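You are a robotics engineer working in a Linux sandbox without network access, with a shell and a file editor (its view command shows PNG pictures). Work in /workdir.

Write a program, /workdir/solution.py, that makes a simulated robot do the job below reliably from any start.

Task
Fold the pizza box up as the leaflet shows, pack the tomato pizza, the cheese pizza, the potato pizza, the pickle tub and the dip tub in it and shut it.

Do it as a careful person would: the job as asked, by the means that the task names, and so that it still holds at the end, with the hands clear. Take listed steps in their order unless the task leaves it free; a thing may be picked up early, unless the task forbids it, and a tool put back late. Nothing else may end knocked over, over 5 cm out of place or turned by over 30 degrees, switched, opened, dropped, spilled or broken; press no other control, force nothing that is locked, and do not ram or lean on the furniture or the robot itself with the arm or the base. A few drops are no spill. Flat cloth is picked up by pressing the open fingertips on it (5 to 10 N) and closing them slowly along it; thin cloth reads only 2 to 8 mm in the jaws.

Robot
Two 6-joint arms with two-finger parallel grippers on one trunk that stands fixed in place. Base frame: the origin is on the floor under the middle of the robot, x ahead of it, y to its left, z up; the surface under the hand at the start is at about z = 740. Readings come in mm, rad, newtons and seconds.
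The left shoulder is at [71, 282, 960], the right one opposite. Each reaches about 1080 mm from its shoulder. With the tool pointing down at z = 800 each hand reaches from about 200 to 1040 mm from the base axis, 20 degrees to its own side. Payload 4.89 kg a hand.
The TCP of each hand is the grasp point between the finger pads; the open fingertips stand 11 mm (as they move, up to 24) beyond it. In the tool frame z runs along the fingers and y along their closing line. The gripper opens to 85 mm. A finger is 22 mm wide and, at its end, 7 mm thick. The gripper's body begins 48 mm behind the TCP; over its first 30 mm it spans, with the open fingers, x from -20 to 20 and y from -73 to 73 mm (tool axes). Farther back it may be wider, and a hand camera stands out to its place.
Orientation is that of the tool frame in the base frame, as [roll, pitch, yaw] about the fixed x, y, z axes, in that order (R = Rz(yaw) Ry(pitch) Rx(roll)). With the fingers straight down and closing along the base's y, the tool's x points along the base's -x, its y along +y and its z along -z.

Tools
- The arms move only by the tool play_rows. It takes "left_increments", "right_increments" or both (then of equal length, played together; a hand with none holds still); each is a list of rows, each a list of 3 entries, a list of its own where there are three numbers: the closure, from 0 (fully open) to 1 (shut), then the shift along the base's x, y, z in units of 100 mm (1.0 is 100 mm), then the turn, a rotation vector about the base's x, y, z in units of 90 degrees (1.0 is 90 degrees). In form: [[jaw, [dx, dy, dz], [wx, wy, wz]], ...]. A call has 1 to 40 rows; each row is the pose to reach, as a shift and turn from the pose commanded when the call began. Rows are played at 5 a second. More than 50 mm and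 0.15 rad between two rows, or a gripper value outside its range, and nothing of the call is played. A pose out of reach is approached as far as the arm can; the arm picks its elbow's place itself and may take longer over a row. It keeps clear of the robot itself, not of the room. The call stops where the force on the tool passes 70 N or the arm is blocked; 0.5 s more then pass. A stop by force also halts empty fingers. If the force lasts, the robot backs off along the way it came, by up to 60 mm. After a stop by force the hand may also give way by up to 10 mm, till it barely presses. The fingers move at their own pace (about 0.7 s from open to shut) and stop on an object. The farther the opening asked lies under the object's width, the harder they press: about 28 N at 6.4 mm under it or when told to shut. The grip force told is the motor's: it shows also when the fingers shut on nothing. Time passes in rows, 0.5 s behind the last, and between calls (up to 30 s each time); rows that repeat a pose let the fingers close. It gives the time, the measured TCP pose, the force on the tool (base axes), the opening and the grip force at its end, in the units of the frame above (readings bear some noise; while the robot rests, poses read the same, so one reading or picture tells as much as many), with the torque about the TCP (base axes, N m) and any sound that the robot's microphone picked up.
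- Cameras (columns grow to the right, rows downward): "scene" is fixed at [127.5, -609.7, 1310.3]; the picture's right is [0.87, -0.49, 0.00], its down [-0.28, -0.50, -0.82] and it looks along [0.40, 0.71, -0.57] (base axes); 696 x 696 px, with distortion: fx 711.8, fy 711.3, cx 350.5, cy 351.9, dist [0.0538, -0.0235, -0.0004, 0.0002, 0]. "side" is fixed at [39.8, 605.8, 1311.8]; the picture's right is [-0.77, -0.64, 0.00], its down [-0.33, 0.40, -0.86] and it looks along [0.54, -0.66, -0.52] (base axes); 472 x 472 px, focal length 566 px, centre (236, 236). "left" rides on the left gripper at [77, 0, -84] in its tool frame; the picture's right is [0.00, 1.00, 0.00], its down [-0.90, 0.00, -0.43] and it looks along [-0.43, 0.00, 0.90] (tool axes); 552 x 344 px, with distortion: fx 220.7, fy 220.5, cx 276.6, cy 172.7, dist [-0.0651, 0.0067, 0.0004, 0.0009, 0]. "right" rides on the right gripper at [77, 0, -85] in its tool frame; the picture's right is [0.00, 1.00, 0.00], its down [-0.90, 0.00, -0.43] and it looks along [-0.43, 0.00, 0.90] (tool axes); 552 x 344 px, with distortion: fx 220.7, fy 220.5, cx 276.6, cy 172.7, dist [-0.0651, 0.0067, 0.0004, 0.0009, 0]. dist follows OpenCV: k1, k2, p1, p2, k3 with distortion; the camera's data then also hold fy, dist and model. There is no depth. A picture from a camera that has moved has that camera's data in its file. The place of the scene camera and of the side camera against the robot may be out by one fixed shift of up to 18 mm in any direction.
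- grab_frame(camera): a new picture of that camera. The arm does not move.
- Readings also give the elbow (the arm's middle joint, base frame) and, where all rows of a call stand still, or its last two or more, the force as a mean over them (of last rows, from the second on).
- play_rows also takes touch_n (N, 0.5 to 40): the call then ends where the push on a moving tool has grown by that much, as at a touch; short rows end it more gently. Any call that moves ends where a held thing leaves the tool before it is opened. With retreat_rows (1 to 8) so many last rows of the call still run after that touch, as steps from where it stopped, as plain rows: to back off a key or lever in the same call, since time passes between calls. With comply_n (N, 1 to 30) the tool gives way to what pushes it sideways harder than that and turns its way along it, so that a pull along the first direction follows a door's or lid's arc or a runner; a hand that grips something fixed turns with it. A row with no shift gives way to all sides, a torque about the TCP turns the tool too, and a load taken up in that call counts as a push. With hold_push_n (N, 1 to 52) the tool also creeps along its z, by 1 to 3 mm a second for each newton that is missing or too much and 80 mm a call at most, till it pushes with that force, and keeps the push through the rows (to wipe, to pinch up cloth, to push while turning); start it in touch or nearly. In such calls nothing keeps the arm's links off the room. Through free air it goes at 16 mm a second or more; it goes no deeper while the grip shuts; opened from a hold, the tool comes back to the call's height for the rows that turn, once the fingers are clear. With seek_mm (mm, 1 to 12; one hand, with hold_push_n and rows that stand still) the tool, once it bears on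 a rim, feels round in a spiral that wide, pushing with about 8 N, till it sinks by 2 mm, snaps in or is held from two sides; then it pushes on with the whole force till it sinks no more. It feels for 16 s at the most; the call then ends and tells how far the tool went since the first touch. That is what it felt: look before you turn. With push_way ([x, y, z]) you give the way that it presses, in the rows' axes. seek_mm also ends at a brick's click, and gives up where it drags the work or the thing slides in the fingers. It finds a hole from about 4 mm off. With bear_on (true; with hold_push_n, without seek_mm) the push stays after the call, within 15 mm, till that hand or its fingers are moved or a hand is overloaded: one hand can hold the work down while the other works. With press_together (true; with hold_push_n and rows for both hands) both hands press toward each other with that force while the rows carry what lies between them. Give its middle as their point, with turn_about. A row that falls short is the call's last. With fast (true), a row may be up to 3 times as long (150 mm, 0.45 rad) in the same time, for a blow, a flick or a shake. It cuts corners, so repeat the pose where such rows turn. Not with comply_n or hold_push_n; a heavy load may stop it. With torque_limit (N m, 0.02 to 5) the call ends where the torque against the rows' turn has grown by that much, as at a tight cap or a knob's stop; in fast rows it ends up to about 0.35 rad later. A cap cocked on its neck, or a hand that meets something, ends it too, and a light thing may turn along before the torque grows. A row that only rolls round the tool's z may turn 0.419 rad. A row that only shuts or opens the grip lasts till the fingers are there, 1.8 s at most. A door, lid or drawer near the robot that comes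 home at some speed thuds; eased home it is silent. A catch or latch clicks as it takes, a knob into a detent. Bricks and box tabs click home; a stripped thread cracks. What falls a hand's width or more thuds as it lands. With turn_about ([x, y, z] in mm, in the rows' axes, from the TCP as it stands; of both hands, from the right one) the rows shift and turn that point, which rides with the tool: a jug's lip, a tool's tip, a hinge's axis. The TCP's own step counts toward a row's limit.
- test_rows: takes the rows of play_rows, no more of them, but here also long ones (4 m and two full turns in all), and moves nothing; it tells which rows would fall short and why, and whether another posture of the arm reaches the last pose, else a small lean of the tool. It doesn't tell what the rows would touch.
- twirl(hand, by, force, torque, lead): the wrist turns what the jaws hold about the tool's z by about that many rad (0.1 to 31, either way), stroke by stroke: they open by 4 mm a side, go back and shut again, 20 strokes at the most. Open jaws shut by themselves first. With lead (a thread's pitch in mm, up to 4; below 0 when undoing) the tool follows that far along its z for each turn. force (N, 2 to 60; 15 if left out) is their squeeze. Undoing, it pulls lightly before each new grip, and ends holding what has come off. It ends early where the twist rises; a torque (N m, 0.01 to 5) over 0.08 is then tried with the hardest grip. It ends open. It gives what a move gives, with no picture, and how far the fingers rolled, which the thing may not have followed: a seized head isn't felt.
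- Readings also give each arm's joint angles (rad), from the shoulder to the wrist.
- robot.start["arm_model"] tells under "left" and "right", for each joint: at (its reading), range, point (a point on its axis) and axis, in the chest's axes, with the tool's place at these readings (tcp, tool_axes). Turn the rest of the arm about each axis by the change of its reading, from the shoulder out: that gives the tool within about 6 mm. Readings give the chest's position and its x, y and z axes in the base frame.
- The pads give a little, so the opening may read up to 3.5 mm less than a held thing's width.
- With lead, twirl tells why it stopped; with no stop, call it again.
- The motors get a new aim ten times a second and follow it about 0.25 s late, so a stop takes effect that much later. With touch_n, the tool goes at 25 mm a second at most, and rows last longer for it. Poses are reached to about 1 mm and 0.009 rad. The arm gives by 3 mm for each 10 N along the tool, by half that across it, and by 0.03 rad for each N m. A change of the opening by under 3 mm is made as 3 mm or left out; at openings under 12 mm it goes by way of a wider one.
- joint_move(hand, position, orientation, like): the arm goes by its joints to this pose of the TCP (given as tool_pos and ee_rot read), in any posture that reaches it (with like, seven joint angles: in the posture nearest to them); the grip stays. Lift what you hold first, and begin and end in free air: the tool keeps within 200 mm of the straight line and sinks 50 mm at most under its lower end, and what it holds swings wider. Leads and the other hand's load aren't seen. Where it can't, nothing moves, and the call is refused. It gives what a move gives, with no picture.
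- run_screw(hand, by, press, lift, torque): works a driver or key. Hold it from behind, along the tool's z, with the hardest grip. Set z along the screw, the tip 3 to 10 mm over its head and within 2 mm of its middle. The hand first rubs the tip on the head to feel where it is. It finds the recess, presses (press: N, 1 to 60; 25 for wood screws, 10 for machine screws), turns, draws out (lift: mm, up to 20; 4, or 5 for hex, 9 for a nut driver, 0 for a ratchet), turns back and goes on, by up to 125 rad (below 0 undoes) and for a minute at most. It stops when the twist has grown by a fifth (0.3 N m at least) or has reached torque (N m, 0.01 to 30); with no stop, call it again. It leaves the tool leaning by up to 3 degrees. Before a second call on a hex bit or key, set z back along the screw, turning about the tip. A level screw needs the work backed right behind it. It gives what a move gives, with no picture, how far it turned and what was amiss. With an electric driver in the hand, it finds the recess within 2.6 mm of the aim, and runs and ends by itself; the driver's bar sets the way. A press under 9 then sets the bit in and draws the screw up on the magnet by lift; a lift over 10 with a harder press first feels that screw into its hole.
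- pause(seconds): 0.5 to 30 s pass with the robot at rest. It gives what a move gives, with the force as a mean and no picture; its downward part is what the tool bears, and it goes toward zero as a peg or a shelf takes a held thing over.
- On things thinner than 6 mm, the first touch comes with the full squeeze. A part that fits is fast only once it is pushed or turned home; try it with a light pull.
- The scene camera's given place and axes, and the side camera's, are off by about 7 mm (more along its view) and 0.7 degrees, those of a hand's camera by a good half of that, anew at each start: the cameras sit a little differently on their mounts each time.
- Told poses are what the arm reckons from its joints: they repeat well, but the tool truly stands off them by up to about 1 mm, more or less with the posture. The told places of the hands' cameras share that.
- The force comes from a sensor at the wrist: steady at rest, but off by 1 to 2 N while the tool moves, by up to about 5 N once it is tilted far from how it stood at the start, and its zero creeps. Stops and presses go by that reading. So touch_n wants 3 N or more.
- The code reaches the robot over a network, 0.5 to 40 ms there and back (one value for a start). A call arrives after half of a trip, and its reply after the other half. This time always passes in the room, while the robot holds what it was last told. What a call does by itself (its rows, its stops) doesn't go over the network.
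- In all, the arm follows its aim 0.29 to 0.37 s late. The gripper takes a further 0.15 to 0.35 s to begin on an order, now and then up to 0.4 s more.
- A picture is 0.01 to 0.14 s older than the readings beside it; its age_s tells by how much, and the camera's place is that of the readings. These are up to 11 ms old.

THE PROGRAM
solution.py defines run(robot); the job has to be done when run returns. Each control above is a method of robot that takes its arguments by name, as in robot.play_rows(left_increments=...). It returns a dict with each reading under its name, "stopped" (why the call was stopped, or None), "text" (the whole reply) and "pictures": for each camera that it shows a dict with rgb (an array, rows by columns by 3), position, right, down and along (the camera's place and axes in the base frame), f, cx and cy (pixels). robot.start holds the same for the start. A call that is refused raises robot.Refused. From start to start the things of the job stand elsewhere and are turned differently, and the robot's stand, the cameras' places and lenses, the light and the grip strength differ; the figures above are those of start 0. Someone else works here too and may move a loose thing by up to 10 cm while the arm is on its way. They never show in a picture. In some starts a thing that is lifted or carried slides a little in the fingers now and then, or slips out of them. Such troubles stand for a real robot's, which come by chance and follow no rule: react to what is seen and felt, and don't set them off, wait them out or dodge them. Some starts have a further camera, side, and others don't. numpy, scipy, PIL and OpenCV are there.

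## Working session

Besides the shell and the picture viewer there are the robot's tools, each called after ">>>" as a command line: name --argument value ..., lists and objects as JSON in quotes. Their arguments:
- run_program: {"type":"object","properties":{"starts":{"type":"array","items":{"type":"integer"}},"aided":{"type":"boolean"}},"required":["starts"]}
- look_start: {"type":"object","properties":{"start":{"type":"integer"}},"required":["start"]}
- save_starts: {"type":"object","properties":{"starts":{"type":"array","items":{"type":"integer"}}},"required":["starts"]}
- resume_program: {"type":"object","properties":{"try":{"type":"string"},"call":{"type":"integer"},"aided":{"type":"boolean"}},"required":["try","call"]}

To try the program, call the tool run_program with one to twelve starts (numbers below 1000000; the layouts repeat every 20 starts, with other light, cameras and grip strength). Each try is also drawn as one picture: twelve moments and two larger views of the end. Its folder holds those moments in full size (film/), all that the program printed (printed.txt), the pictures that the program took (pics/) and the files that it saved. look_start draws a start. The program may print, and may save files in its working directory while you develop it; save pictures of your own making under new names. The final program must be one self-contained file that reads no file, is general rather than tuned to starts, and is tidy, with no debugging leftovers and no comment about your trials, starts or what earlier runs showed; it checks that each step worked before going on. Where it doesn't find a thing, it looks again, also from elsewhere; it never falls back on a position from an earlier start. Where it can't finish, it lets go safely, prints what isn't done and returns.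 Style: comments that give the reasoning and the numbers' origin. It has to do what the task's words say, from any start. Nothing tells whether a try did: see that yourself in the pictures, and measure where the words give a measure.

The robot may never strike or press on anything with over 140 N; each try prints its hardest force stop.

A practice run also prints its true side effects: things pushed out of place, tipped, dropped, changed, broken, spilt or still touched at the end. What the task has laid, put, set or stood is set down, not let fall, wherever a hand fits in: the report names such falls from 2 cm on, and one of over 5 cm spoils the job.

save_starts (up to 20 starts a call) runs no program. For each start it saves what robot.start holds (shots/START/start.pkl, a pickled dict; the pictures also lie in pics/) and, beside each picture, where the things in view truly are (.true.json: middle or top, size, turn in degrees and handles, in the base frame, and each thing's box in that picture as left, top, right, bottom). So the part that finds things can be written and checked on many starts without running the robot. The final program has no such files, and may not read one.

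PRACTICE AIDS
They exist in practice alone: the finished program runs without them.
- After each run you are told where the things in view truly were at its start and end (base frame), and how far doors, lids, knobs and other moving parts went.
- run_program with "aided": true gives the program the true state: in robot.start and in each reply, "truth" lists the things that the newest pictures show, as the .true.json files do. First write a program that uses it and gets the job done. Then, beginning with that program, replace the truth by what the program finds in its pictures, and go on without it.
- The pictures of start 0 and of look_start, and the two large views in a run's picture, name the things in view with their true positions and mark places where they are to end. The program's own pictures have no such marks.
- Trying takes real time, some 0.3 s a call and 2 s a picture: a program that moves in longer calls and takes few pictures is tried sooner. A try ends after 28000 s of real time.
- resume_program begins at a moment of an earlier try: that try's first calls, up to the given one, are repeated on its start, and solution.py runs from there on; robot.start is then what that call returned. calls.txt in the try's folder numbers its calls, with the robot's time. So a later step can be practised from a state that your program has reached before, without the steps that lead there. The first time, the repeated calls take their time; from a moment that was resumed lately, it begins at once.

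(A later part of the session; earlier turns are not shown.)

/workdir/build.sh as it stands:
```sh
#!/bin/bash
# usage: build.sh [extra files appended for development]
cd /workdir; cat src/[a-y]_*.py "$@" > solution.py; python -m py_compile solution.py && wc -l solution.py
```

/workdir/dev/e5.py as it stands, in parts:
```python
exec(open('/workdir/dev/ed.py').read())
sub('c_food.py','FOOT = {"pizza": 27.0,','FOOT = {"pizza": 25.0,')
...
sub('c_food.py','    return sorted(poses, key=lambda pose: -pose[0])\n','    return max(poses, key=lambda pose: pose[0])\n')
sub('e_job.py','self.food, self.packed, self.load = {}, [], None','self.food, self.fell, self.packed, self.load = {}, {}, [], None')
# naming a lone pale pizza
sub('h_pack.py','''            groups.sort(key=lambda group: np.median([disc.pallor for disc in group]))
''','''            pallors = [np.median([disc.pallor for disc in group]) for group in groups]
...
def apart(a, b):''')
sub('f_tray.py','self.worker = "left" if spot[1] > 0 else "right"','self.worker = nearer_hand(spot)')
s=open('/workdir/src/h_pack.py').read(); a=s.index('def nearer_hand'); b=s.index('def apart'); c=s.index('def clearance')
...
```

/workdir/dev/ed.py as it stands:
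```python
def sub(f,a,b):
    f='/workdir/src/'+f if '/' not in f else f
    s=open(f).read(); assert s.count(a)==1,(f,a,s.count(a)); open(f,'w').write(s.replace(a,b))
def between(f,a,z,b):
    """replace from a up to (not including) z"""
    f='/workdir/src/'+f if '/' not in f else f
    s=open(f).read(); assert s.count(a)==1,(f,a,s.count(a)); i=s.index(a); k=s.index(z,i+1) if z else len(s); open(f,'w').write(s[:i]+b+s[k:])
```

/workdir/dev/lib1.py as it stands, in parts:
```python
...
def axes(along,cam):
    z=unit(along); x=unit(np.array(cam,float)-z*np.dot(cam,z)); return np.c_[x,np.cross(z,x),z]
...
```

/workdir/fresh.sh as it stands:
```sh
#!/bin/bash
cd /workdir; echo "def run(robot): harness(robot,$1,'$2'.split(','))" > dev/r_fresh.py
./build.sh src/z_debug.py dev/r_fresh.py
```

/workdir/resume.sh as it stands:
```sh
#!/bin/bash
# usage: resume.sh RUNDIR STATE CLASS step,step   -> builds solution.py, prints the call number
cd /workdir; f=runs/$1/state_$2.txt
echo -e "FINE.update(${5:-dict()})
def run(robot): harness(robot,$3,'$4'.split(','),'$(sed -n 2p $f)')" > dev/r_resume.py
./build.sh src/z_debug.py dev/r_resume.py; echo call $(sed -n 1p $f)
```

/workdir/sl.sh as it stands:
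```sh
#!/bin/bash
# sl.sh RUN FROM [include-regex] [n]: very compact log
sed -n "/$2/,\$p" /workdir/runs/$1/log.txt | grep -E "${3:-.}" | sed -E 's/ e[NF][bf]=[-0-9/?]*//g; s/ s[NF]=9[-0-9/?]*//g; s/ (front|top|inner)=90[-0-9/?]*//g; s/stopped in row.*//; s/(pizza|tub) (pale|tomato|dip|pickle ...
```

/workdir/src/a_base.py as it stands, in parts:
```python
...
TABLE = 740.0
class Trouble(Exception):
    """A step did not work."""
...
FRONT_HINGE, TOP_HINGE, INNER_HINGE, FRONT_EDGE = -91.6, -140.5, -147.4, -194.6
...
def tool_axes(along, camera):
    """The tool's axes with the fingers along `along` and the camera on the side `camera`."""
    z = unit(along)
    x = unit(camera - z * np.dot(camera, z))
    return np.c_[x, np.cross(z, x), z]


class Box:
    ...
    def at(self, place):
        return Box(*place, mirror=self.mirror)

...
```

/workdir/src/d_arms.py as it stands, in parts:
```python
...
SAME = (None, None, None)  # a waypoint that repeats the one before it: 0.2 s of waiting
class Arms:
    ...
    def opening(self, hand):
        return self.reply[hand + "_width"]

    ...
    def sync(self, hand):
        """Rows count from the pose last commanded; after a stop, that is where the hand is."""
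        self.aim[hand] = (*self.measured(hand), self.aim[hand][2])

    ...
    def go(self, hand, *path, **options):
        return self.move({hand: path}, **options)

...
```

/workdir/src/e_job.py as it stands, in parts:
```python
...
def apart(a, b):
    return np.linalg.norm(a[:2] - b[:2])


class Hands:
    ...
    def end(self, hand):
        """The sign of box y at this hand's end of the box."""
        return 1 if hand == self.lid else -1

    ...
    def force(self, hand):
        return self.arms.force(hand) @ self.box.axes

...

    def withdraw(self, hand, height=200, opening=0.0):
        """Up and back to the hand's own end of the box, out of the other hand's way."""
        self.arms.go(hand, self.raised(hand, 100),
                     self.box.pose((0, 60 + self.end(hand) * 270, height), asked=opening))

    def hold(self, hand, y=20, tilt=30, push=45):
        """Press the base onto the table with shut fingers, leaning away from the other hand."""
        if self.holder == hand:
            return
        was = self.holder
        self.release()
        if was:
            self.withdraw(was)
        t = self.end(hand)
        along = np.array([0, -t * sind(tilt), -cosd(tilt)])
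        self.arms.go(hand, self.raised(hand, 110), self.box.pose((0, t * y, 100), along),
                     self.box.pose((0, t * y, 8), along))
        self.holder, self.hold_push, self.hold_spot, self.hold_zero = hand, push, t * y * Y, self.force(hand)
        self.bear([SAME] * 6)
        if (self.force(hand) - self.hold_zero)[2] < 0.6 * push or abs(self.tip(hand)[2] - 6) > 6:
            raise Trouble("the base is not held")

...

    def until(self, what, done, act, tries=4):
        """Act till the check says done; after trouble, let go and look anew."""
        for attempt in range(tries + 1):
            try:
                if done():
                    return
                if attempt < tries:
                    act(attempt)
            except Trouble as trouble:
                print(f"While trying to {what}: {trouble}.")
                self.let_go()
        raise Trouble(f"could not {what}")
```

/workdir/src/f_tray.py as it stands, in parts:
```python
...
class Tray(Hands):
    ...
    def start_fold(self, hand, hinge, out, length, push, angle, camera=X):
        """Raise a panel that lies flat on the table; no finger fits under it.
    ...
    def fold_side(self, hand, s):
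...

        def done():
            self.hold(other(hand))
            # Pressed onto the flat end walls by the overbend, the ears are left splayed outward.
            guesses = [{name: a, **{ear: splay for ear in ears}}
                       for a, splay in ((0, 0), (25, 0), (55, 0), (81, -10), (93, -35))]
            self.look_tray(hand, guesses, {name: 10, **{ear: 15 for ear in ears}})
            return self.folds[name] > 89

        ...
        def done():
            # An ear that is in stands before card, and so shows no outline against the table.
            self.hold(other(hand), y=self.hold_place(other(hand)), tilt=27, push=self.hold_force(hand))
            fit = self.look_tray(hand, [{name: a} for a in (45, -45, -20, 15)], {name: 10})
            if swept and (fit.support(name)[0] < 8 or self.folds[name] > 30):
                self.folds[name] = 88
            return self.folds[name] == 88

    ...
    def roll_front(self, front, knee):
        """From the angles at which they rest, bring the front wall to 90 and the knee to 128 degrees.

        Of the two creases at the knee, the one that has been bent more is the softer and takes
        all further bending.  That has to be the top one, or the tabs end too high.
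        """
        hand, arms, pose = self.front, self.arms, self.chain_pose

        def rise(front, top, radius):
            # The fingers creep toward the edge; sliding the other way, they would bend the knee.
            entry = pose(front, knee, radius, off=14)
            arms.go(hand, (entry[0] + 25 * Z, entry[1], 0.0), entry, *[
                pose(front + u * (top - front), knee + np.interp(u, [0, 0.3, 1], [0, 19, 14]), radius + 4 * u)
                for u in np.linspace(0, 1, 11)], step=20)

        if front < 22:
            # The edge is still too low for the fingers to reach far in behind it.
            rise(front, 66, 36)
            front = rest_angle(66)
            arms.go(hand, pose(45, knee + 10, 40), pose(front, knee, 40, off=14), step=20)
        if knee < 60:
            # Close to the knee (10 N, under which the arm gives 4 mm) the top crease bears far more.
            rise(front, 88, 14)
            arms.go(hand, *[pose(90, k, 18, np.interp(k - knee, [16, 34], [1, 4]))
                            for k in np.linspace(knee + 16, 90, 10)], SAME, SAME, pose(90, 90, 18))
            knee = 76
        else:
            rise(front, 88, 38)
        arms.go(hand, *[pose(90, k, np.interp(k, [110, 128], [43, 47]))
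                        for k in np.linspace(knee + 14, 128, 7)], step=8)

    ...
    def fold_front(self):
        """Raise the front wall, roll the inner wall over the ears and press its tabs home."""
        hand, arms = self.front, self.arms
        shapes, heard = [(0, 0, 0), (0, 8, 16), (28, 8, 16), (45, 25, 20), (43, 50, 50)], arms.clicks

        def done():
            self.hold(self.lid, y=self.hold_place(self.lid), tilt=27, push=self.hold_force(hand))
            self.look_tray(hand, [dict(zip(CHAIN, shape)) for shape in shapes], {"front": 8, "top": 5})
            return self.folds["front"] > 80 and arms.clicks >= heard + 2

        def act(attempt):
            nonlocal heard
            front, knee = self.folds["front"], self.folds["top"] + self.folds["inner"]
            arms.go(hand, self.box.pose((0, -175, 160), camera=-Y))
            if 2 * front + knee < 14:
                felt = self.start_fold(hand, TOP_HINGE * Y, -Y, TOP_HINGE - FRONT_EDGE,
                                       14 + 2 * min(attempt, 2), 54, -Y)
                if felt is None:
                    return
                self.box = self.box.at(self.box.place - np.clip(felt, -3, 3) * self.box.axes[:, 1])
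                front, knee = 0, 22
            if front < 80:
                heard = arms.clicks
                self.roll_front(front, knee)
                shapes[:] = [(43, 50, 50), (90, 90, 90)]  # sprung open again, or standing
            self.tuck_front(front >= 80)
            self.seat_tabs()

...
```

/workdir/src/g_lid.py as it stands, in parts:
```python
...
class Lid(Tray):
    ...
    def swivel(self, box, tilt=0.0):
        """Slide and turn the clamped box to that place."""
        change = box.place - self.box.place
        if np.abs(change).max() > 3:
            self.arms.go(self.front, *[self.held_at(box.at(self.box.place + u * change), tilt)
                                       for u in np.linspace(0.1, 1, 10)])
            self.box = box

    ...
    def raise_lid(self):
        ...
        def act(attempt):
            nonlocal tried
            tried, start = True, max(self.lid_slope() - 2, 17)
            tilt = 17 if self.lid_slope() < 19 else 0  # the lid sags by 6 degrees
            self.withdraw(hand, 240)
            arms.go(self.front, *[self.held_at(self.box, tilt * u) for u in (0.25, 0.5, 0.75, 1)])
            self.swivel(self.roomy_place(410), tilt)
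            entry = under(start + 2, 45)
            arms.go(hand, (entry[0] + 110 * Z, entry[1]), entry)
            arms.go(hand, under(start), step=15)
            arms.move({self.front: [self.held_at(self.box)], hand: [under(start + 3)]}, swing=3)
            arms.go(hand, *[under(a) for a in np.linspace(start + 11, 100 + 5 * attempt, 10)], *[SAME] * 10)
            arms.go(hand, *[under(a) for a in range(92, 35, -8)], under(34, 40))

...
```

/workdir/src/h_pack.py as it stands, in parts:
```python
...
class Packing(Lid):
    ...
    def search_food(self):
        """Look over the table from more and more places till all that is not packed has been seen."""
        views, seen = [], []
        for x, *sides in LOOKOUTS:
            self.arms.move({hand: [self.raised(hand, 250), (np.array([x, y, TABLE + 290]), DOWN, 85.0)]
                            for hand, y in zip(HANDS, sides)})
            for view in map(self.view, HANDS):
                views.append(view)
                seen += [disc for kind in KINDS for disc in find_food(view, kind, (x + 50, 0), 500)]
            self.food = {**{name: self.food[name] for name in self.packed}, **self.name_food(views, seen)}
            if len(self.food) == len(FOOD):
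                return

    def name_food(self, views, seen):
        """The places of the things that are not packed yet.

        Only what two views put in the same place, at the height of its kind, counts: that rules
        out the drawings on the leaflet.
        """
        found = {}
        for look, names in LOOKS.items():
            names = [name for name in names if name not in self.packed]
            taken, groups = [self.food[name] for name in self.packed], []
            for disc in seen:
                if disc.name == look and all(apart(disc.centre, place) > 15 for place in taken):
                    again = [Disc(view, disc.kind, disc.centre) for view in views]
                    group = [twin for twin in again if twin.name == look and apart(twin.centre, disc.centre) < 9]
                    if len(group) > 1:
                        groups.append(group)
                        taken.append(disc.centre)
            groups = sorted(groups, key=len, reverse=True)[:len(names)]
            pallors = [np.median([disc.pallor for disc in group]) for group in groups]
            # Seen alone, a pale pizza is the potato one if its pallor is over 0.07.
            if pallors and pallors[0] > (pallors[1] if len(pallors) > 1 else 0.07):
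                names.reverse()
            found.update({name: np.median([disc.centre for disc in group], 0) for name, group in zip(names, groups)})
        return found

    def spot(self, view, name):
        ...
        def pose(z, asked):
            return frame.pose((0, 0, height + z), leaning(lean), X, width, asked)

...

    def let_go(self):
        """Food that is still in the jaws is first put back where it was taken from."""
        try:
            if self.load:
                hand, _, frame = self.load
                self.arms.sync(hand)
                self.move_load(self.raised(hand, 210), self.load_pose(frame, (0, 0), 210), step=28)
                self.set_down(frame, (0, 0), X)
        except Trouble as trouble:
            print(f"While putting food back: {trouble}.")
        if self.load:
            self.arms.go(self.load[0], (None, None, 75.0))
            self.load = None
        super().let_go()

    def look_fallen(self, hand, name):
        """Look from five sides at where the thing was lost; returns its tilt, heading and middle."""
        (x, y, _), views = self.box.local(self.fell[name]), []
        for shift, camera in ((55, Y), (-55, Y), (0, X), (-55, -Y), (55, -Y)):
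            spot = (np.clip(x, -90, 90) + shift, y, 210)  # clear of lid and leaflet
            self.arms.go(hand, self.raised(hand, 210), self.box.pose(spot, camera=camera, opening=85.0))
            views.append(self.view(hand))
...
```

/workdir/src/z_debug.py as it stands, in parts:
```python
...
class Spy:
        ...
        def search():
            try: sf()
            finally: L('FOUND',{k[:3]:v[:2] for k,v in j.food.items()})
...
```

```bash
cd /workdir && cat src/b_vision.py
```

```text
# ------------------------------------------------------------------ seeing the box

class View:
    """A hand camera's picture.  mount corrects the told camera: a shift and a turn in its axes."""

    def __init__(self, picture, hand, mount):
        self.hand, self.mount = hand, mount
        self.rgb = np.asarray(picture["rgb"], np.float32)[..., :3]
        self.told = np.array(picture["position"], float)
        told_axes = np.array([picture[k] for k in ("right", "down", "along")], float).T
        self.told_axes = Rotation.from_matrix(told_axes).as_matrix()
        self.focal = np.array([picture["f"], picture.get("fy", picture["f"])], float)
        self.centre = np.array([picture["cx"], picture["cy"]], float)
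        self.lens = np.array(picture.get("dist", [0] * 5), float)
        # Table, floor and gripper all stay near or under the picture's upper middle brightness;
        # the black gripper is below 0.42 of it.
        self.black = 0.42 * np.percentile(self.rgb[..., 1], 70)
        # The least tan things in sight are grey or white, and so tell the camera's colour cast.
        self.cast = np.percentile(tan_level(self.rgb)[self.rgb[..., 1] > 1.5 * self.black], 25)

    def camera(self, mount=None):
        mount = self.mount if mount is None else mount
        tilt = Rotation.from_rotvec(np.radians(mount[3:])).as_matrix()
        return self.told + self.told_axes @ mount[:3], self.told_axes @ tilt

    def project(self, points, mount=None):
        position, axes = self.camera(mount)
        p = (points - position) @ axes
        depth = np.maximum(p[..., 2], 1.0)
        # The lens model only holds within the picture (1.7 focal lengths to a corner).
        x, y = (np.clip(p[..., k] / depth, -1.9, 1.9) for k in (0, 1))
        k1, k2, p1, p2, k3 = self.lens
        r = x * x + y * y
        gain = 1 + r * (k1 + r * (k2 + r * k3))
        bent = np.stack([x * gain + 2 * p1 * x * y + p2 * (r + 2 * x * x),
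                         y * gain + 2 * p2 * x * y + p1 * (r + 2 * y * y)], -1)
        return self.centre + self.focal * bent

    def onto(self, pixels, height):
        """Where the rays through the pixels reach that height."""
        K = np.array([[self.focal[0], 0, self.centre[0]], [0, self.focal[1], self.centre[1]], Z])
        flat = cv2.undistortPoints(np.reshape(pixels, (-1, 1, 2)).astype(float), K, self.lens)[:, 0]
        position, axes = self.camera()
        rays = np.c_[flat, np.ones(len(flat))] @ axes.T
        return position + rays * ((height - position[2]) / np.minimum(rays[:, 2], -0.05))[:, None]

    def colour(self, pixels):
        """Colours at an n x m x 2 array of pixels; black outside the picture."""
        pixels = pixels.astype(np.float32)
        return cv2.remap(self.rgb, pixels[..., 0], pixels[..., 1], cv2.INTER_LINEAR)

    def shows(self, pixels, margin):
        size = np.array(self.rgb.shape[1::-1])
        return np.all((pixels >= margin) & (pixels <= size - 1 - margin), axis=-1)


def tan_level(rgb):
    """Green over blue: about 0.3 higher on card than on the grey table, in light and in shade."""
    return np.log((rgb[..., 1] + 6) / (rgb[..., 2] + 6))


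class Outline:
    """The points of the model's rims that lie on its outline in a view, with outward normals."""

    def __init__(self, view, box, folds, ignore=()):
        self.view = view
        eye = box.local(view.camera()[0])
        cover = np.zeros(2 * np.array(view.rgb.shape[:2]), np.uint8)
        names, flats, pixels, normals = [], [], [], []
        for name, (R, t) in panel_frames(folds).items():
            corners, points, ways = RIMS[name]
            # Cut edges look dark, so the outline is that of the face turned to the camera.  Only
            # those that point upward are lit; where they are in sight, the other face bounds them.
            face = Z * (CARD if (eye - t) @ R[:, 2] > CARD / 2 else 0)
            cuts = np.cross(ways, Z)
            cuts = cuts * np.sign(np.sum(cuts * (points - points.mean(0)), 1))[:, None] @ R.T
            lit = (cuts[:, 2] > 0.3) & (np.sum(cuts * (eye - points @ R.T - t), 1) > 0)
            points = points + np.where(lit[:, None], Z * CARD - face, face)
            rim, ahead, hull = (view.project(box.world(p @ R.T + t))
                                for p in (points, points + ways, np.r_[corners + face, points]))
            cv2.fillConvexPoly(cover, cv2.convexHull(np.int32(16 * hull + 4)), 1, shift=3)
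            if name not in ignore:
                normal = unit((ahead - rim) @ [[0, 1], [-1, 0]] + 1e-9)
                outward = np.sign(np.sum(normal * (rim - hull.mean(0)), 1))
                names += [name] * len(points)
                flats.append(points)
                pixels.append(rim)
                normals.append(normal * outward[:, None])
        flats, pixels, normals = map(np.concatenate, (flats, pixels, normals))
        keep = view.shows(pixels, 8)
        for step, covered in ((-3, 1), (1.2, 0), (3, 0), (6, 0)):
            column, row = np.int32(2 * (pixels + step * normals) + 1).T
            keep &= cover[row.clip(0, len(cover) - 1), column.clip(0, cover.shape[1] - 1)] == covered
        self.panel = np.array([list(PANELS).index(name) for name in names])[keep]
        self.flats, self.pixels, self.normals = flats[keep], pixels[keep], normals[keep]

    def points(self, frames):
        R, t = (np.array(part)[self.panel] for part in zip(*frames.values()))
        return np.einsum("nij,nj->ni", R, self.flats) + t

    def find_edges(self, radius):
        """Search along each normal for the step from card to anything else but the gripper."""
        view, count = self.view, len(self.pixels)
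        self.found, self.hidden = np.zeros(count, bool), np.zeros(count, bool)
        self.edges = self.pixels
        if not count:
            return
        steps = np.arange(-radius - 4, radius + 4.1, 0.5)
        line = self.pixels[:, None] + steps[:, None] * self.normals[:, None]
        across = self.normals[:, None, ::-1] * [1, -1]
        rgb = np.mean([view.colour(line + k * across) for k in (-1, 0, 1)], 0)
        # The two sides of a step are judged 1.5 to 4 pixels from it, beyond the lens's blur.
        bands = np.lib.stride_tricks.sliding_window_view(rgb, 6, axis=1).mean(-1)
        inner, outer = bands[:, :-11], bands[:, 11:]
        clear = (outer[..., 1] > view.black) & (inner[..., 0] > 0.6 * view.black)
        contrast = np.where(clear, tan_level(inner) - tan_level(outer), 0)
        best = np.argmax(contrast * (1 - 0.3 * np.abs(steps[8:-8]) / radius), 1)
        rows = np.arange(count)
        # The share of card in each pixel, summed across the step, gives its place within a pixel.
        grey = (outer[rows, best, 1] + 6) / (outer[rows, best, 2] + 6)
        window = rgb[rows[:, None], best[:, None] + np.arange(17)] + 6
        tan = window[..., 1] - grey[:, None] * window[..., 2]
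        share = np.clip(tan / np.maximum(tan[:, :5].mean(1), 1)[:, None], 0, 1)
        offset = steps[best + 2] - 0.1 + 0.5 * share[:, 2:15].sum(1)
        self.edges = self.pixels + offset[:, None] * self.normals
        self.found = contrast[rows, best] > 0.09
        self.hidden = ~clear[:, len(clear[0]) // 2]


def search_box(views, box, folds, span, swing, step, ignore=()):
    """The box's place, within `span` mm and `swing` degrees, where card best fills the outline.

    Each outline point gives a pair of probes, one `step` inside and one outside of it.
    """
    shifts = np.arange(-span, span + 1e-6, step / 2)
    turns = np.arange(-swing, swing + 1e-6, step / 5)  # moves the farthest corner by about a step
    grid = np.stack(np.meshgrid(shifts, shifts, [0.0], indexing="ij"), -1).reshape(-1, 3)
    score = np.zeros((len(turns), len(grid)))
    for view in views:
        rim = Outline(view, box, folds, ignore)
        every = max(1, len(rim.pixels) // 70)
        points = box.world(rim.points(panel_frames(folds)))[::every]
        if len(points) < 10:
            continue
        ways = unit(view.onto((rim.pixels + rim.normals)[::every], points[:, 2]) - points)
        smooth = cv2.GaussianBlur(view.rgb, (0, 0), 1.5)
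        level = np.where(smooth[..., 0] > 0.8 * view.black, tan_level(smooth), np.nan)
        for k, angle in enumerate(turns):
            inside, outside = (
                cv2.remap(level, view.project(
                    (points + side * step * ways - box.origin) @ turn(Z, angle).T
                    + box.origin + grid[:, None]).astype(np.float32), None,
                    cv2.INTER_NEAREST, borderValue=np.nan) for side in (-1, 1))
            score[k] += np.nansum(np.clip(inside - outside, -0.2, 0.2), 1)
    k, cell = np.unravel_index(np.argmax(score), score.shape)
    return box.at(box.place + [*grid[cell, :2], turns[k]])


class Fit:
    """Fit the box's place, some crease angles and, if asked, the cameras' mounts to outlines.

    free maps each crease to be measured to how far (degrees) it may be from its value in folds.
    """

    def __init__(self, views, box, folds, free=None, ignore=(), mounts=False, loose=(20, 20, 8),
                 radii=(9, 6, 4, 3, 2.5)):
        free = free or {}
        hands = sorted({view.hand for view in views}) if mounts else []
        start = np.r_[box.place, [folds.get(name, 0.0) for name in free], np.zeros(6 * len(hands))]
        # The task gives the hand cameras' errors as about 4 mm (more along the view), 0.4 degrees.
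        spread = np.r_[loose, list(free.values()), [4, 4, 8, 0.4, 0.4, 0.4] * len(hands)]
        told = {view.hand: view.mount for view in views}

        def unpack(v):
            fixes = dict(zip(hands, v[3 + len(free):].reshape(-1, 6)))
            return box.at(v[:3]), {**folds, **dict(zip(free, v[3:]))}, {**told, **fixes}

        def misses(v):
            there, angles, fixes = unpack(v)
            frames = panel_frames(angles)
            return [np.sum(rim.normals * (rim.view.project(
                there.world(rim.points(frames)), fixes[rim.view.hand]) - rim.edges), 1)
                for rim in rims]

        def cost(v):
            seen = np.concatenate([m[rim.found] for m, rim in zip(misses(v), rims)])
            # Cauchy weights: a false edge (food, the other arm) counts for next to nothing.
            seen = np.sign(seen) * scale * np.sqrt(np.log1p((seen / scale) ** 2))
            return np.r_[seen, 2 * (v - start) / spread]

        v = start
        for radius in radii:
            self.box, self.folds, self.mounts = unpack(v)
            for view in views:
                view.mount = self.mounts[view.hand]
            rims = [Outline(view, self.box, self.folds, ignore) for view in views]
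            for rim in rims:
                rim.find_edges(radius)
            scale = radius / 4
            result = least_squares(cost, v, x_scale=spread, max_nfev=12, ftol=1e-4)
            v = result.x
        self.box, self.folds, self.mounts = unpack(v)
        self.rims, self.misses = rims, misses(v)
        self.on = np.concatenate([rim.found & (np.abs(m) < 0.6 * radii[-1])
                                  for m, rim in zip(self.misses, rims)])
        self.open = self.on | ~np.concatenate([rim.hidden for rim in rims])
        self.panel = np.concatenate([rim.panel for rim in rims])
        self.doubt = dict(zip(["x", "y", "yaw", *free], 2 * np.sqrt(np.diag(
            np.linalg.inv(result.jac.T @ result.jac)))))

    def support(self, *names):
        """How many outline points (of these panels) lie on an edge, and their share of those in sight."""
        own = np.isin(self.panel, [list(PANELS).index(name) for name in names or PANELS])
        on = int(np.sum(self.on & own))
        return on, on / max(1, np.sum(self.open & own))

    def score(self):
        return 2 * np.sum(self.on) - np.sum(self.open)
```

```bash
cd /workdir && python - <<'E'
import re,glob,numpy as np
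out=[]
for f in sorted(glob.glob('runs/07[12489]_*/log.txt')):
    L=open(f).read().split('\n')
    rows=[(l.split()[2],np.array(re.search(r'F\[([^\]]*)\]',l).group(1).split(),float)) for l in L if re.match(r'\d+ \d+\s+(roll_front|rise|fold_front) ',l)]
    if rows: out.append(f[5:17]+' '+' '.join('%s%.1f'%(n[1],np.linalg.norm(F-rows[0][1])) for n,F in rows[1:8]))
print('\n'.join(out))
E
```

```text
071_start18/ i2.5 o0.6 i2.2 o4.1 o4.6
071_start20/ i2.4 o0.9 i2.6 o4.7 o4.4
071_start31/ i1.0 o0.6 i1.9 o5.1 o4.6
071_start33/ i2.4 o0.7 i2.0 o4.3 o3.8
071_start35/ i2.7 o0.7 i2.6 o5.0 o4.2
071_start42/ i2.0 o0.2 i2.1 o4.8 o4.8
071_start57/ i2.9 o1.0 i4.3 o6.0 o4.8
071_start64/ i2.0 o0.9 i2.3 o4.4 o4.3
072_start80/ i3.0 o0.5 i2.8 o4.7 o5.0
072_start81/ i1.2 o1.0 i1.7 o3.9 o5.0
072_start82/ i2.1 o0.4 i2.4 o5.0 o4.6
072_start83/ i2.8 o0.4 i2.5 o3.8 o3.4
072_start84/ i1.7 o0.5 i2.1 o4.3 o3.9
072_start85/ i2.3 o0.5 i2.3 o4.7 o4.3
072_start86/ i2.3 o0.4 i1.7 o4.1 o4.1
072_start87/ i2.3 o0.6 i2.3 o4.6 o4.2
072_start88/ i2.0 o0.3 i1.9 o4.4 o4.2
072_start89/ i2.8 o0.9 i2.6 o4.5 o4.5
072_start90/ i2.2 o0.4 i1.8 o4.9 o4.0
072_start91/ i1.8 o0.3 i2.4 o4.0 o3.6
074_start100 i2.4 o0.2 i2.6 o4.8 o3.7
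074_start101 i1.9 o0.4 i2.8 o4.5 o4.3
074_start102 i2.3 o0.8 i1.6 o3.5 o3.7
074_start103 i3.4 o1.0 i3.7 o5.7 o4.5
074_start92/ i2.6 o0.8 i1.6 o4.8 o4.2
074_start93/ i2.1 o1.0 i2.7 o3.6 o3.9
074_start94/ i2.0 o0.9 i1.5 o4.7 o4.7
074_start95/ i1.7 o0.6 i2.3 o3.9 o4.4
074_start96/ i2.5 o0.9 i2.2 o4.5 o4.4
074_start97/ i2.7 o0.7 i3.1 o4.6 o4.2
074_start98/ i1.0 o1.0 i1.1 o3.6 o4.7
074_start99/ i2.1 o0.8 i2.2 o4.2 o3.9
078_start18/ i2.5 o0.4 i2.9 o5.1 o4.1
078_start27/ i1.3 o0.8 i1.1 o4.8 o4.5
078_start31/ i3.2 o0.8 i2.9 o5.0 o5.0
078_start42/ i1.9 o0.6 i1.8 o4.6 o4.2
078_start57/ i2.1 o1.0 i2.4 o3.7 o4.3
078_start65/ i1.8 o0.8 i1.9 o4.2 o4.0
079_start18/ i2.4 o1.0 i3.0 o4.8 o3.5
079_start27/ i1.3 o1.0 i1.1 o1.1 o1.1 o0.9 o1.0
079_start31/ i1.3 o0.5 i1.7 o5.2 o4.0
079_start42/ i2.3 o1.3 i2.7 o5.8 o5.0
079_start57/ i1.7 o0.9 i2.3 o4.5 o4.1
```

```bash
cd /workdir && cat runs/079_start57/printed.txt | cut -c1-250 | head -20; grep -n "reach" runs/079_start57/log.txt | head -3 | cut -c1-420; n=$(grep -n "reach" runs/079_start57/log.txt | head -1 | cut -d: -f1); sed -n "$((n-14)),$((n+8))p" runs/079_start57/log.txt | cut -c1-150
```

```text
While trying to pack the cheese pizza: the cheese pizza slipped out.
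While trying to pack the potato pizza: dropped on purpose.
While trying to pack the potato pizza: the potato pizza could not be gripped.
The left hand did not get clear: a move stopped: out of reach.
While trying to pack the potato pizza: a move stopped: out of reach.
The left hand did not get clear: a move stopped: out of reach.
While trying to pack the potato pizza: a move stopped: out of reach.
The left hand did not get clear: a move stopped: out of reach.
While trying to pack the potato pizza: a move stopped: out of reach.
The left hand did not get clear: a move stopped: out of reach.
While trying to pack the potato pizza: a move stopped: out of reach.
The left hand did not get clear: a move stopped: out of reach.
FAILED in pack could not pack the potato pizza
The left hand did not get clear: a move stopped: out of reach.
372:392 706   let_go l [ -65.6 -187.    64.4] F[ 2.4 -0.2  1. ] w70.7/0.1  ! left hand out of reach, approached as far as the arm can: row 2 (row 2: joint 3 at its end (1 is at the shoulder); short by 4.0 mm and 0.0 rad)
374:394 708   look l [ -63.1 -186.1   95.4] F[ 2.3 -1.   1.1] w70.7/0.0  ! left hand out of reach, approached as far as the arm can: row 2 (row 2: joint 3 at its end (1 is at the shoulder); short by 32.0 mm and 0.0 rad)
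378:398 714   let_go l [ -66.9 -188.8  100.1] F[ 2.4 -0.8  0.8] w85.1/0.0  ! left hand out of reach, approached as far as the arm can: row 1 (row 1: joint 3 at its end (1 is at the shoulder); short by 43.0 mm and 0.0 rad)
376 678   move_load l [ -33.6 -170.6   48.8] F[ 2.4 -0.3  0.5] w49.9/2.4  
377 681   move_load l [ -35.9 -171.7   43.1] F[-0.2  0.7 -0.8] w49.9/2.6  
378 683   move_load l [ -36.3 -172.    22.2] F[-0.   0.4 -1.1] w49.9/2.7  touch
379 685   tip_onto l [ -32.8 -170.1   28.8] F[ 0.   0.8 -0.5] w78.1/0.0  
380 687   tip_onto l [ -34.1 -169.2  109.5] F[ 0.4  0.  -0.4] w84.8/0.0  
381 690   tip_onto l [ -34.4 -169.2   79.9] F[ 2.2 -0.7  1.4] w69.6/0.2  
382 691   grip l [ -36.6 -171.2   52.8] F[ 2.4 -0.2  1.1] w69.6/0.0  
383 693   grip l [ -36.7 -170.9   26.2] F[ 2.3 -0.8  1.3] w69.6/0.0  
384 694   grip l [ -33.4 -169.2   23.3] F[ 2.3 -0.7  1.5] w49.6/0.1  
386 698   grip l [ -33.4 -169.3   35.3] F[ 1.8 -0.3  1. ] w49.6/0.0  
388 700   grip l [ -36.9 -171.2   38.3] F[ 2.1 -0.5  0.8] w70.7/0.1  
389 701   let_go r [-152.1  359.4  325.2] F[ 0.9 -0.3 -0.3] w85.1/0.1  
390 703   let_go r [-152.1  359.4  325.1] F[ 1.  -0.1  0. ] w85.1/0.1  
391 704   withdraw r [  0.5 330.  293.5] F[ 0.6  0.6 -0.3] w85.1/0.0  
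392 706   let_go l [ -65.6 -187.    64.4] F[ 2.4 -0.2  1. ] w70.7/0.1  ! left hand out of reach, approached as far as the arm can: row 2 (row 2: joint
393 707   park r [-151.5  359.4  279.9] F[ 0.8  0.1 -0.8] w85.1/0.0  
394 708   look l [ -63.1 -186.1   95.4] F[ 2.3 -1.   1.1] w70.7/0.0  ! left hand out of reach, approached as far as the arm can: row 2 (row 2: joint 3
395 709   let_go r [-151.5  359.3  324.6] F[ 0.4  0.2 -1.2] w85.1/0.1  
396 710   let_go r [-151.6  359.2  324.5] F[ 0.8  0.4 -1.5] w85.1/0.0  
397 712   withdraw r [  0.5 329.8 293.5] F[-0.1  0.5 -0.2] w85.1/0.0  
398 714   let_go l [ -66.9 -188.8  100.1] F[ 2.4 -0.8  0.8] w85.1/0.0  ! left hand out of reach, approached as far as the arm can: row 1 (row 1: joint
399 715   park r [-151.5  359.4  279.7] F[ 0.1  0.4 -0.2] w85.1/0.1  
400 716   look l [ -65.1 -188.8  120.2] F[ 2.4 -0.5  1.3] w85.1/0.0  ! left hand out of reach, approached as far as the arm can: row 1 (row 1: joint 3
```

```bash
cd /workdir && rm -rf dev/keep/src_081 && cp -r src dev/keep/src_081 && python - <<'E'
exec(open('dev/ed.py').read())
# A: front wall
sub('f_tray.py','''            rise(front, 88, 14)
            arms.go(hand, *[pose(90, k, 18, np.interp(k - knee, [16, 34], [1, 4]))
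                            for k in np.linspace(knee + 16, 90, 10)], SAME, SAME, pose(90, 90, 18))
''','''            rise(front, 88, 14)
            arms.go(hand, *[pose(90, k, 18, np.interp(k - knee, [16, 34], [1, 4]))
                            for k in np.linspace(knee + 16, 90, 10)], SAME, SAME, pose(90, 90, 18))
            if np.linalg.norm(arms.force(hand) - zero) < 2.3:  # half of what the bent creases push back with
                raise Trouble("the front wall did not come along")
''')
sub('f_tray.py','''        hand, arms, pose = self.front, self.arms, self.chain_pose
''','''        hand, arms, pose = self.front, self.arms, self.chain_pose
        zero = arms.force(hand)
''')
between('f_tray.py','''        shapes, heard = [(0, 0, 0), (0, 8''','''        def done():''','''        shapes, heard, raised = [(0, 0, 0), (28, 8, 16), (45, 25, 20), (43, 50, 50)], arms.clicks, False

''')
between('f_tray.py','''            nonlocal heard
''','''            if front < 80:''','''            nonlocal heard, raised
            front, knee = self.folds["front"], self.folds["top"] + self.folds["inner"]
            arms.go(hand, self.box.pose((0, -175, 160), camera=-Y))
            # From above, a slightly raised edge looks like a flat one, so the finger has to tell: it
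            # is up if it is not felt on the table, and flat if it is not felt in the air.
            if front < 14 and not raised:
                raised = True
                felt = self.start_fold(hand, TOP_HINGE * Y, -Y, TOP_HINGE - FRONT_EDGE,
                                       14 + 2 * min(attempt, 2), 54, -Y)
                if felt is None:
                    raised = False
                    return
                self.box = self.box.at(self.box.place - np.clip(felt, -3, 3) * self.box.axes[:, 1])
            if front < 14:
                front, knee, raised = 0, 22, False
''')
# B: lid
sub('g_lid.py','''            self.withdraw(hand, 240)
            arms.go(self.front, *[self.held_at''','''            self.withdraw(hand, 240)
            if tilt:
                # Drawn back to where the front wall lay, the lid cannot catch under anything as it rises.
                self.swivel(self.home.at(self.home.place - (30 + 15 * attempt) * self.home.axes[:, 1]))
            arms.go(self.front, *[self.held_at''')
# let_go
between('e_job.py','''    def let_go(self):''','''    def until(''','''    def let_go(self):
        """After trouble: open on any card, back off along the fingers, and rise upright."""
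        holder, self.holder, self.clamped = self.holder, None, False
        for hand in (self.lid or "right", self.front or "left"):
            self.arms.sync(hand)
            p, R, _ = self.arms.aim[hand]
            width, back = self.arms.opening(hand), p - 45 * R[:, 2]
            paths = [[(p, R, width + 15), SAME, SAME]] if hand != holder and width < 15 else []
            # Fingers that a force stop has halted stay limp till they are opened.
            paths += [[(back,)], [(np.maximum(back, back * [1, 1, 0] + (TABLE + 250) * Z), tool_axes(-Z, R[:, 0])),
                                  (None, None, 85.0)]]
            if self.box:
                paths.append([self.resting(hand, 280, 85.0)])
            for path in paths:
                try:
                    self.arms.go(hand, *path)
                except Trouble as trouble:
                    print(f"While the {hand} hand was getting clear: {trouble}.")
                self.arms.sync(hand)

''')
between('e_job.py','''    def withdraw(''','''    def hold(''','''    def resting(self, hand, height, opening):
        """The pose over the hand's own end of the box, out of the other hand's way."""
        return self.box.pose((0, 60 + self.end(hand) * 270, height), asked=opening)

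    def withdraw(self, hand, height=200):
        self.arms.go(hand, self.raised(hand, 100), self.resting(hand, height, 0.0))

''')
sub('e_job.py','''            paths += [[(back,)], [(np.maximum(back, back * [1, 1, 0] + (TABLE + 250) * Z), tool_axes(-Z, R[:, 0])),
                                  (None, None, 85.0)]]
''','''            paths += [[(back,)], [(high, tool_axes(-Z, R[:, 0])), (None, None, 85.0)]]
''')
sub('e_job.py','''            paths = [[(p, R, width + 15)''','''            high = np.r_[back[:2], max(back[2], TABLE + 250)]
            paths = [[(p, R, width + 15)''')
# lone pale pizza
sub('h_pack.py','''        views, seen = [], []
        for x, *sides''','''        views, seen, known = [], [], self.food
        for x, *sides''')
sub('h_pack.py','''            self.food = {**{name: self.food[name] for name in self.packed}, **self.name_food(views, seen)}
''','''            self.food = {**{name: known[name] for name in self.packed}, **self.name_food(views, seen, known)}
''')
sub('h_pack.py','def name_food(self, views, seen):','def name_food(self, views, seen, known):')
sub('h_pack.py','taken, groups = [self.food[name] for name in self.packed], []','taken, groups = [known[name] for name in self.packed], []')
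between('h_pack.py','''            groups = sorted(groups, key=len''','''        return found
''','''            groups = sorted(groups, key=len, reverse=True)[:len(names)]
            groups.sort(key=lambda group: np.median([disc.pallor for disc in group]))
            places = [np.median([disc.centre for disc in group], 0) for group in groups]
            if len(places) == 1:  # with nothing to compare its colour with, it is what lay there before
                names.sort(key=lambda name: apart(known[name], places[0]) if name in known else 100)
            found.update(zip(names, places))
''')
E
grep -n "withdraw(" src/*.py | grep -v "def " ; ./resume.sh 079_start31 raise_lid Closing raise_lid,fold_wings
```

```text
src/e_job.py:132:            self.withdraw(was)
src/f_tray.py:299:            self.withdraw(self.worker)
src/g_lid.py:106:            self.withdraw(hand, 240)
src/g_lid.py:225:        self.withdraw(hand, 280)
src/i_close.py:96:                self.withdraw(self.lid, 250)
src/i_close.py:98:            self.withdraw(self.lid, 280)
1933 solution.py
call 126
```

>>> resume_program --try "079_start31" --call 126 --aided true

```text
start 31: the program ran to its end; ended at 361 s after 62 calls; force stops 0; side effects: pz box is still touched; picture: runs/082_start31/film.png
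truly, at the start (base frame, mm): pizza box middle [424.0, 160.0, 741.0], turned 7.0 degrees; tomato pizza middle [699.0, 132.0, 750.0], turned 115.0 degrees; pizza box inside top [423.0, 161.0, 743.0], turned 7.0 degrees; cheese pizza middle [646.0, 26.0, 750.0], turned -10.0 degrees; potato pizza middle [597.0, -68.0, 750.0], turned -82.0 degrees; pickle tub middle [720.0, 227.0, 750.0], turned 50.0 degrees; dip tub middle [650.0, -208.0, 750.0], turned -101.0 degrees; pizza box right back ear middle [520.0, 288.0, 741.0], turned to 0.0 degrees (shut 90.0, open 0.0); small croquette middle [470.0, -365.0, 759.0], turned -90.0 degrees; pizza box right lid wing middle [496.0, 401.0, 741.0], turned to 0.0 degrees (shut 90.0, open 0.0); pizza box right side middle [534.0, 173.0, 741.0], turned to -0.0 degrees (shut 90.0, open 0.0); chicken bite middle [392.0, -360.0, 758.0], turned -90.0 degrees; cheese potato price card middle [782.0, 518.0, 781.0], turned -90.0 degrees; pizza box inner wall middle [445.0, -11.0, 741.0], turned to 0.0 degrees (shut 90.0, open 0.0); pizza box back wall middle [409.0, 275.0, 741.0], turned to -0.0 degrees (shut 90.0, open 0.0); pizza box wall top middle [441.0, 17.0, 741.0], turned to 0.0 degrees (shut 90.0, open 0.0)
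truly, at the end (base frame, mm): pizza box middle [426.0, 165.0, 741.0], turned -5.0 degrees; tomato pizza middle [699.0, 132.0, 750.0], turned 115.0 degrees; pizza box inside top [426.0, 166.0, 743.0], turned -5.0 degrees; cheese pizza middle [646.0, 26.0, 750.0], turned -10.0 degrees; potato pizza middle [597.0, -68.0, 750.0], turned -82.0 degrees; pickle tub middle [720.0, 227.0, 750.0], turned 50.0 degrees; dip tub middle [650.0, -208.0, 750.0], turned -101.0 degrees; pizza box left side middle [340.0, 173.0, 766.0], turned to 89.9 degrees (shut 90.0, open 0.0); pizza box right side middle [512.0, 157.0, 766.0], turned to 89.9 degrees (shut 90.0, open 0.0); pizza box inner wall middle [418.0, 80.0, 766.0], turned to 90.4 degrees (shut 90.0, open 0.0); pizza box wall top middle [418.0, 76.0, 791.0], turned to 88.8 degrees (shut 90.0, open 0.0); pizza box front wall middle [417.0, 73.0, 766.0], turned to 89.4 degrees (shut 90.0, open 0.0); pizza box left back ear middle [375.0, 259.0, 766.0], turned to 87.0 degrees (shut 90.0, open 0.0); pizza box right back ear middle [493.0, 249.0, 766.0], turned to 86.5 degrees (shut 90.0, open 0.0); pizza box left front ear middle [361.0, 82.0, 766.0], turned to 89.6 degrees (shut 90.0, open 0.0); pizza box back wall middle [436.0, 276.0, 755.0], turned to 33.6 degrees (shut 90.0, open 0.0)
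truly, parts that move: pizza box right back ear turns from 90 (shut) to 0 (open) degrees: 0 at the start, 0 to 86.5 on the way, 86.5 at the end; pizza box right lid wing turns from 90 (shut) to 0 (open) degrees: 0 at the start, 0 to 172 on the way, 172 at the end; pizza box right side turns from 90 (shut) to 0 (open) degrees: -0 at the start, -0 to 90 on the way, 89.9 at the end; pizza box inner wall turns from 90 (shut) to 0 (open) degrees: 0 at the start, 0 to 90.6 on the way, 90.4 at the end; pizza box back wall turns from 90 (shut) to 0 (open) degrees: -0 at the start, -0 to 55.4 on the way, 33.6 at the end; pizza box wall top turns from 90 (shut) to 0 (open) degrees: 0 at the start, 0 to 90.1 on the way, 88.8 at the end; pizza box left back ear turns from 90 (shut) to 0 (open) degrees: 86.9 at the start, 86.9 to 87.5 on the way, 87 at the end; pizza box left side turns from 90 (shut) to 0 (open) degrees: 90 at the start, 89.9 to 90 on the way, 89.9 at the end
ALL DONE 188 calls
```

```bash
cd /workdir && ./sl.sh 082_start31 "STEP raise_lid" "SEE|STEP|swivel|raise_lid" 30; ./resume.sh 079_start27 fold_front Closing fold_front,raise_lid
```

```text
126 227 STEP raise_lid
132 240 swivel r [0 -117 20] F[0 1 1] w9.6/22 
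133 241 raise_lid r [-0 -94 22] F[0 0 -0] w9.6/23 
134 244 swivel r [20 -61 22] F[0 0 -1] w9.6/22 
135 246 raise_lid l [0 379 53] F[-0 0 1] w0.0/18 
136 247 raise_lid l [-0 338 45] F[-0 3 1] w0.0/18 
137 249 raise_lid r [-0 -88 20] F[-0 -0 0] w9.6/23 l [-0 333 57] F[-1 1 -0] w0.0/18 
138 254 raise_lid l [-0 66 227] F[0 1 1] w0.0/18 
139 257 raise_lid l [-0 348 114] F[-0 0 1] w0.0/18 
141 261 SEE [424 159 -5] err [0 -0 0] n=237 0.99 back=33/32 lid=3/? flap=0/1
141 261 STEP fold_wings
143 262 SEE [424 159 -5] err [0 -0 0] n=238 0.99 back=32/? lid=4/4 flap=0/1 wN=-1/?
150 285 SEE [424 158 -5] err [-0 -2 0] n=232 0.99 back=32/? lid=4/4 flap=0/-1 wN=57/?
152 286 SEE [423 158 -5] err [-0 -2 -0] n=234 0.99 back=32/? lid=4/4 flap=0/-1 wN=60/? wF=1/?
159 306 SEE [423 158 -5] err [-0 -1 -0] n=231 0.98 back=32/? lid=4/4 flap=0/-1 wN=59/? wF=59/?
164 315 SEE [424 160 -5] err [0 -0 -0] n=198 1.00 back=32/32 lid=4/? flap=0/-1 wN=62/? wF=62/?
175 335 SEE [428 162 -7] err [0 -0 -0] n=195 1.00 back=33/33 lid=4/? wN=95/? wF=61/?
177 337 SEE [428 162 -7] err [0 -0 -0] n=196 1.00 back=33/33 lid=5/? wN=96/? wF=62/?
188 361 SEE [426 164 -5] err [0 -1 -0] n=193 1.00 back=33/34 lid=5/? wN=95/? wF=94/?
1933 solution.py
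call 81
```

>>> resume_program --try "079_start27" --call 81 --aided true

```text
start 27: the program ran to its end; ended at 279 s after 65 calls; force stops 0; side effects: pz box front is still touched; pz box inner is still touched; picture: runs/083_start27/film.png
truly, at the start (base frame, mm): pizza box middle [486.0, 135.0, 741.0], turned -156.0 degrees; tomato pizza middle [719.0, 156.0, 750.0], turned 158.0 degrees; pizza box inside top [487.0, 133.0, 743.0], turned -156.0 degrees; cheese pizza middle [759.0, 45.0, 750.0], turned 160.0 degrees; potato pizza middle [760.0, -153.0, 750.0], turned 118.0 degrees; pickle tub middle [747.0, 258.0, 750.0], turned -144.0 degrees; dip tub middle [684.0, -278.0, 750.0], turned 135.0 degrees; pizza box left side middle [588.0, 180.0, 741.0], turned to 0.0 degrees (shut 90.0, open 0.0); pizza box left front ear middle [540.0, 287.0, 741.0], turned to -0.0 degrees (shut 90.0, open 0.0); pizza box front wall middle [439.0, 241.0, 741.0], turned to -0.0 degrees (shut 90.0, open 0.0); pizza box wall top middle [428.0, 267.0, 741.0], turned to -0.0 degrees (shut 90.0, open 0.0); pizza box left back ear middle [634.0, 74.0, 741.0], turned to 0.0 degrees (shut 90.0, open 0.0); pizza box inner wall middle [417.0, 292.0, 741.0], turned to 0.0 degrees (shut 90.0, open 0.0); pizza box back wall middle [533.0, 28.0, 741.0], turned to -0.0 degrees (shut 90.0, open 0.0); pizza box lid flap middle [620.0, -171.0, 741.0], turned to 0.0 degrees (shut 90.0, open 0.0); pizza box right side middle [384.0, 90.0, 741.0], turned to 0.0 degrees (shut 90.0, open 0.0)
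truly, at the end (base frame, mm): pizza box middle [484.0, 132.0, 742.0], turned -156.0 degrees; tomato pizza middle [719.0, 156.0, 750.0], turned 158.0 degrees; pizza box inside top [484.0, 131.0, 743.0], turned -156.0 degrees; cheese pizza middle [759.0, 45.0, 750.0], turned 160.0 degrees; potato pizza middle [760.0, -153.0, 750.0], turned 118.0 degrees; pickle tub middle [747.0, 258.0, 750.0], turned -144.0 degrees; dip tub middle [684.0, -278.0, 750.0], turned 135.0 degrees; pizza box wall top middle [448.0, 213.0, 791.0], turned to 90.2 degrees (shut 90.0, open 0.0); pizza box inner wall middle [449.0, 210.0, 766.0], turned to 90.3 degrees (shut 90.0, open 0.0); pizza box front wall middle [447.0, 216.0, 766.0], turned to 89.5 degrees (shut 90.0, open 0.0); pizza box left front ear middle [501.0, 236.0, 766.0], turned to 89.6 degrees (shut 90.0, open 0.0); pizza box right front ear middle [396.0, 190.0, 766.0], turned to 89.6 degrees (shut 90.0, open 0.0); pizza box left side middle [563.0, 167.0, 766.0], turned to 89.9 degrees (shut 90.0, open 0.0); pizza box right side middle [405.0, 98.0, 766.0], turned to 89.9 degrees (shut 90.0, open 0.0); pizza box lid flap middle [600.0, -132.0, 882.0], turned to 1.4 degrees (shut 90.0, open 0.0); pizza box left back ear middle [574.0, 74.0, 766.0], turned to 86.7 degrees (shut 90.0, open 0.0)
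truly, parts that move: pizza box left side turns from 90 (shut) to 0 (open) degrees: 0 at the start, 0 to 157.7 on the way, 89.9 at the end; pizza box left front ear turns from 90 (shut) to 0 (open) degrees: -0 at the start, -68.4 to 90.6 on the way, 89.6 at the end; pizza box front wall turns from 90 (shut) to 0 (open) degrees: -0 at the start, -0.1 to 90.5 on the way, 89.5 at the end; pizza box wall top turns from 90 (shut) to 0 (open) degrees: -0 at the start, -0 to 97.6 on the way, 90.2 at the end; pizza box left back ear turns from 90 (shut) to 0 (open) degrees: 0 at the start, -68.4 to 86.7 on the way, 86.7 at the end; pizza box inner wall turns from 90 (shut) to 0 (open) degrees: 0 at the start, 0 to 106.7 on the way, 90.3 at the end; pizza box back wall turns from 90 (shut) to 0 (open) degrees: -0 at the start, -0 to 0.4 on the way, 0 at the end; pizza box lid flap turns from 90 (shut) to 0 (open) degrees: 0 at the start, 0 to 2.4 on the way, 1.4 at the end
ALL DONE 146 calls
```

```bash
cd /workdir; ./fresh.sh Closing survey,fold_sides,fold_ears,fold_front,raise_lid,fold_wings,fold_flap,pack,shut
```

```text
1932 solution.py
```

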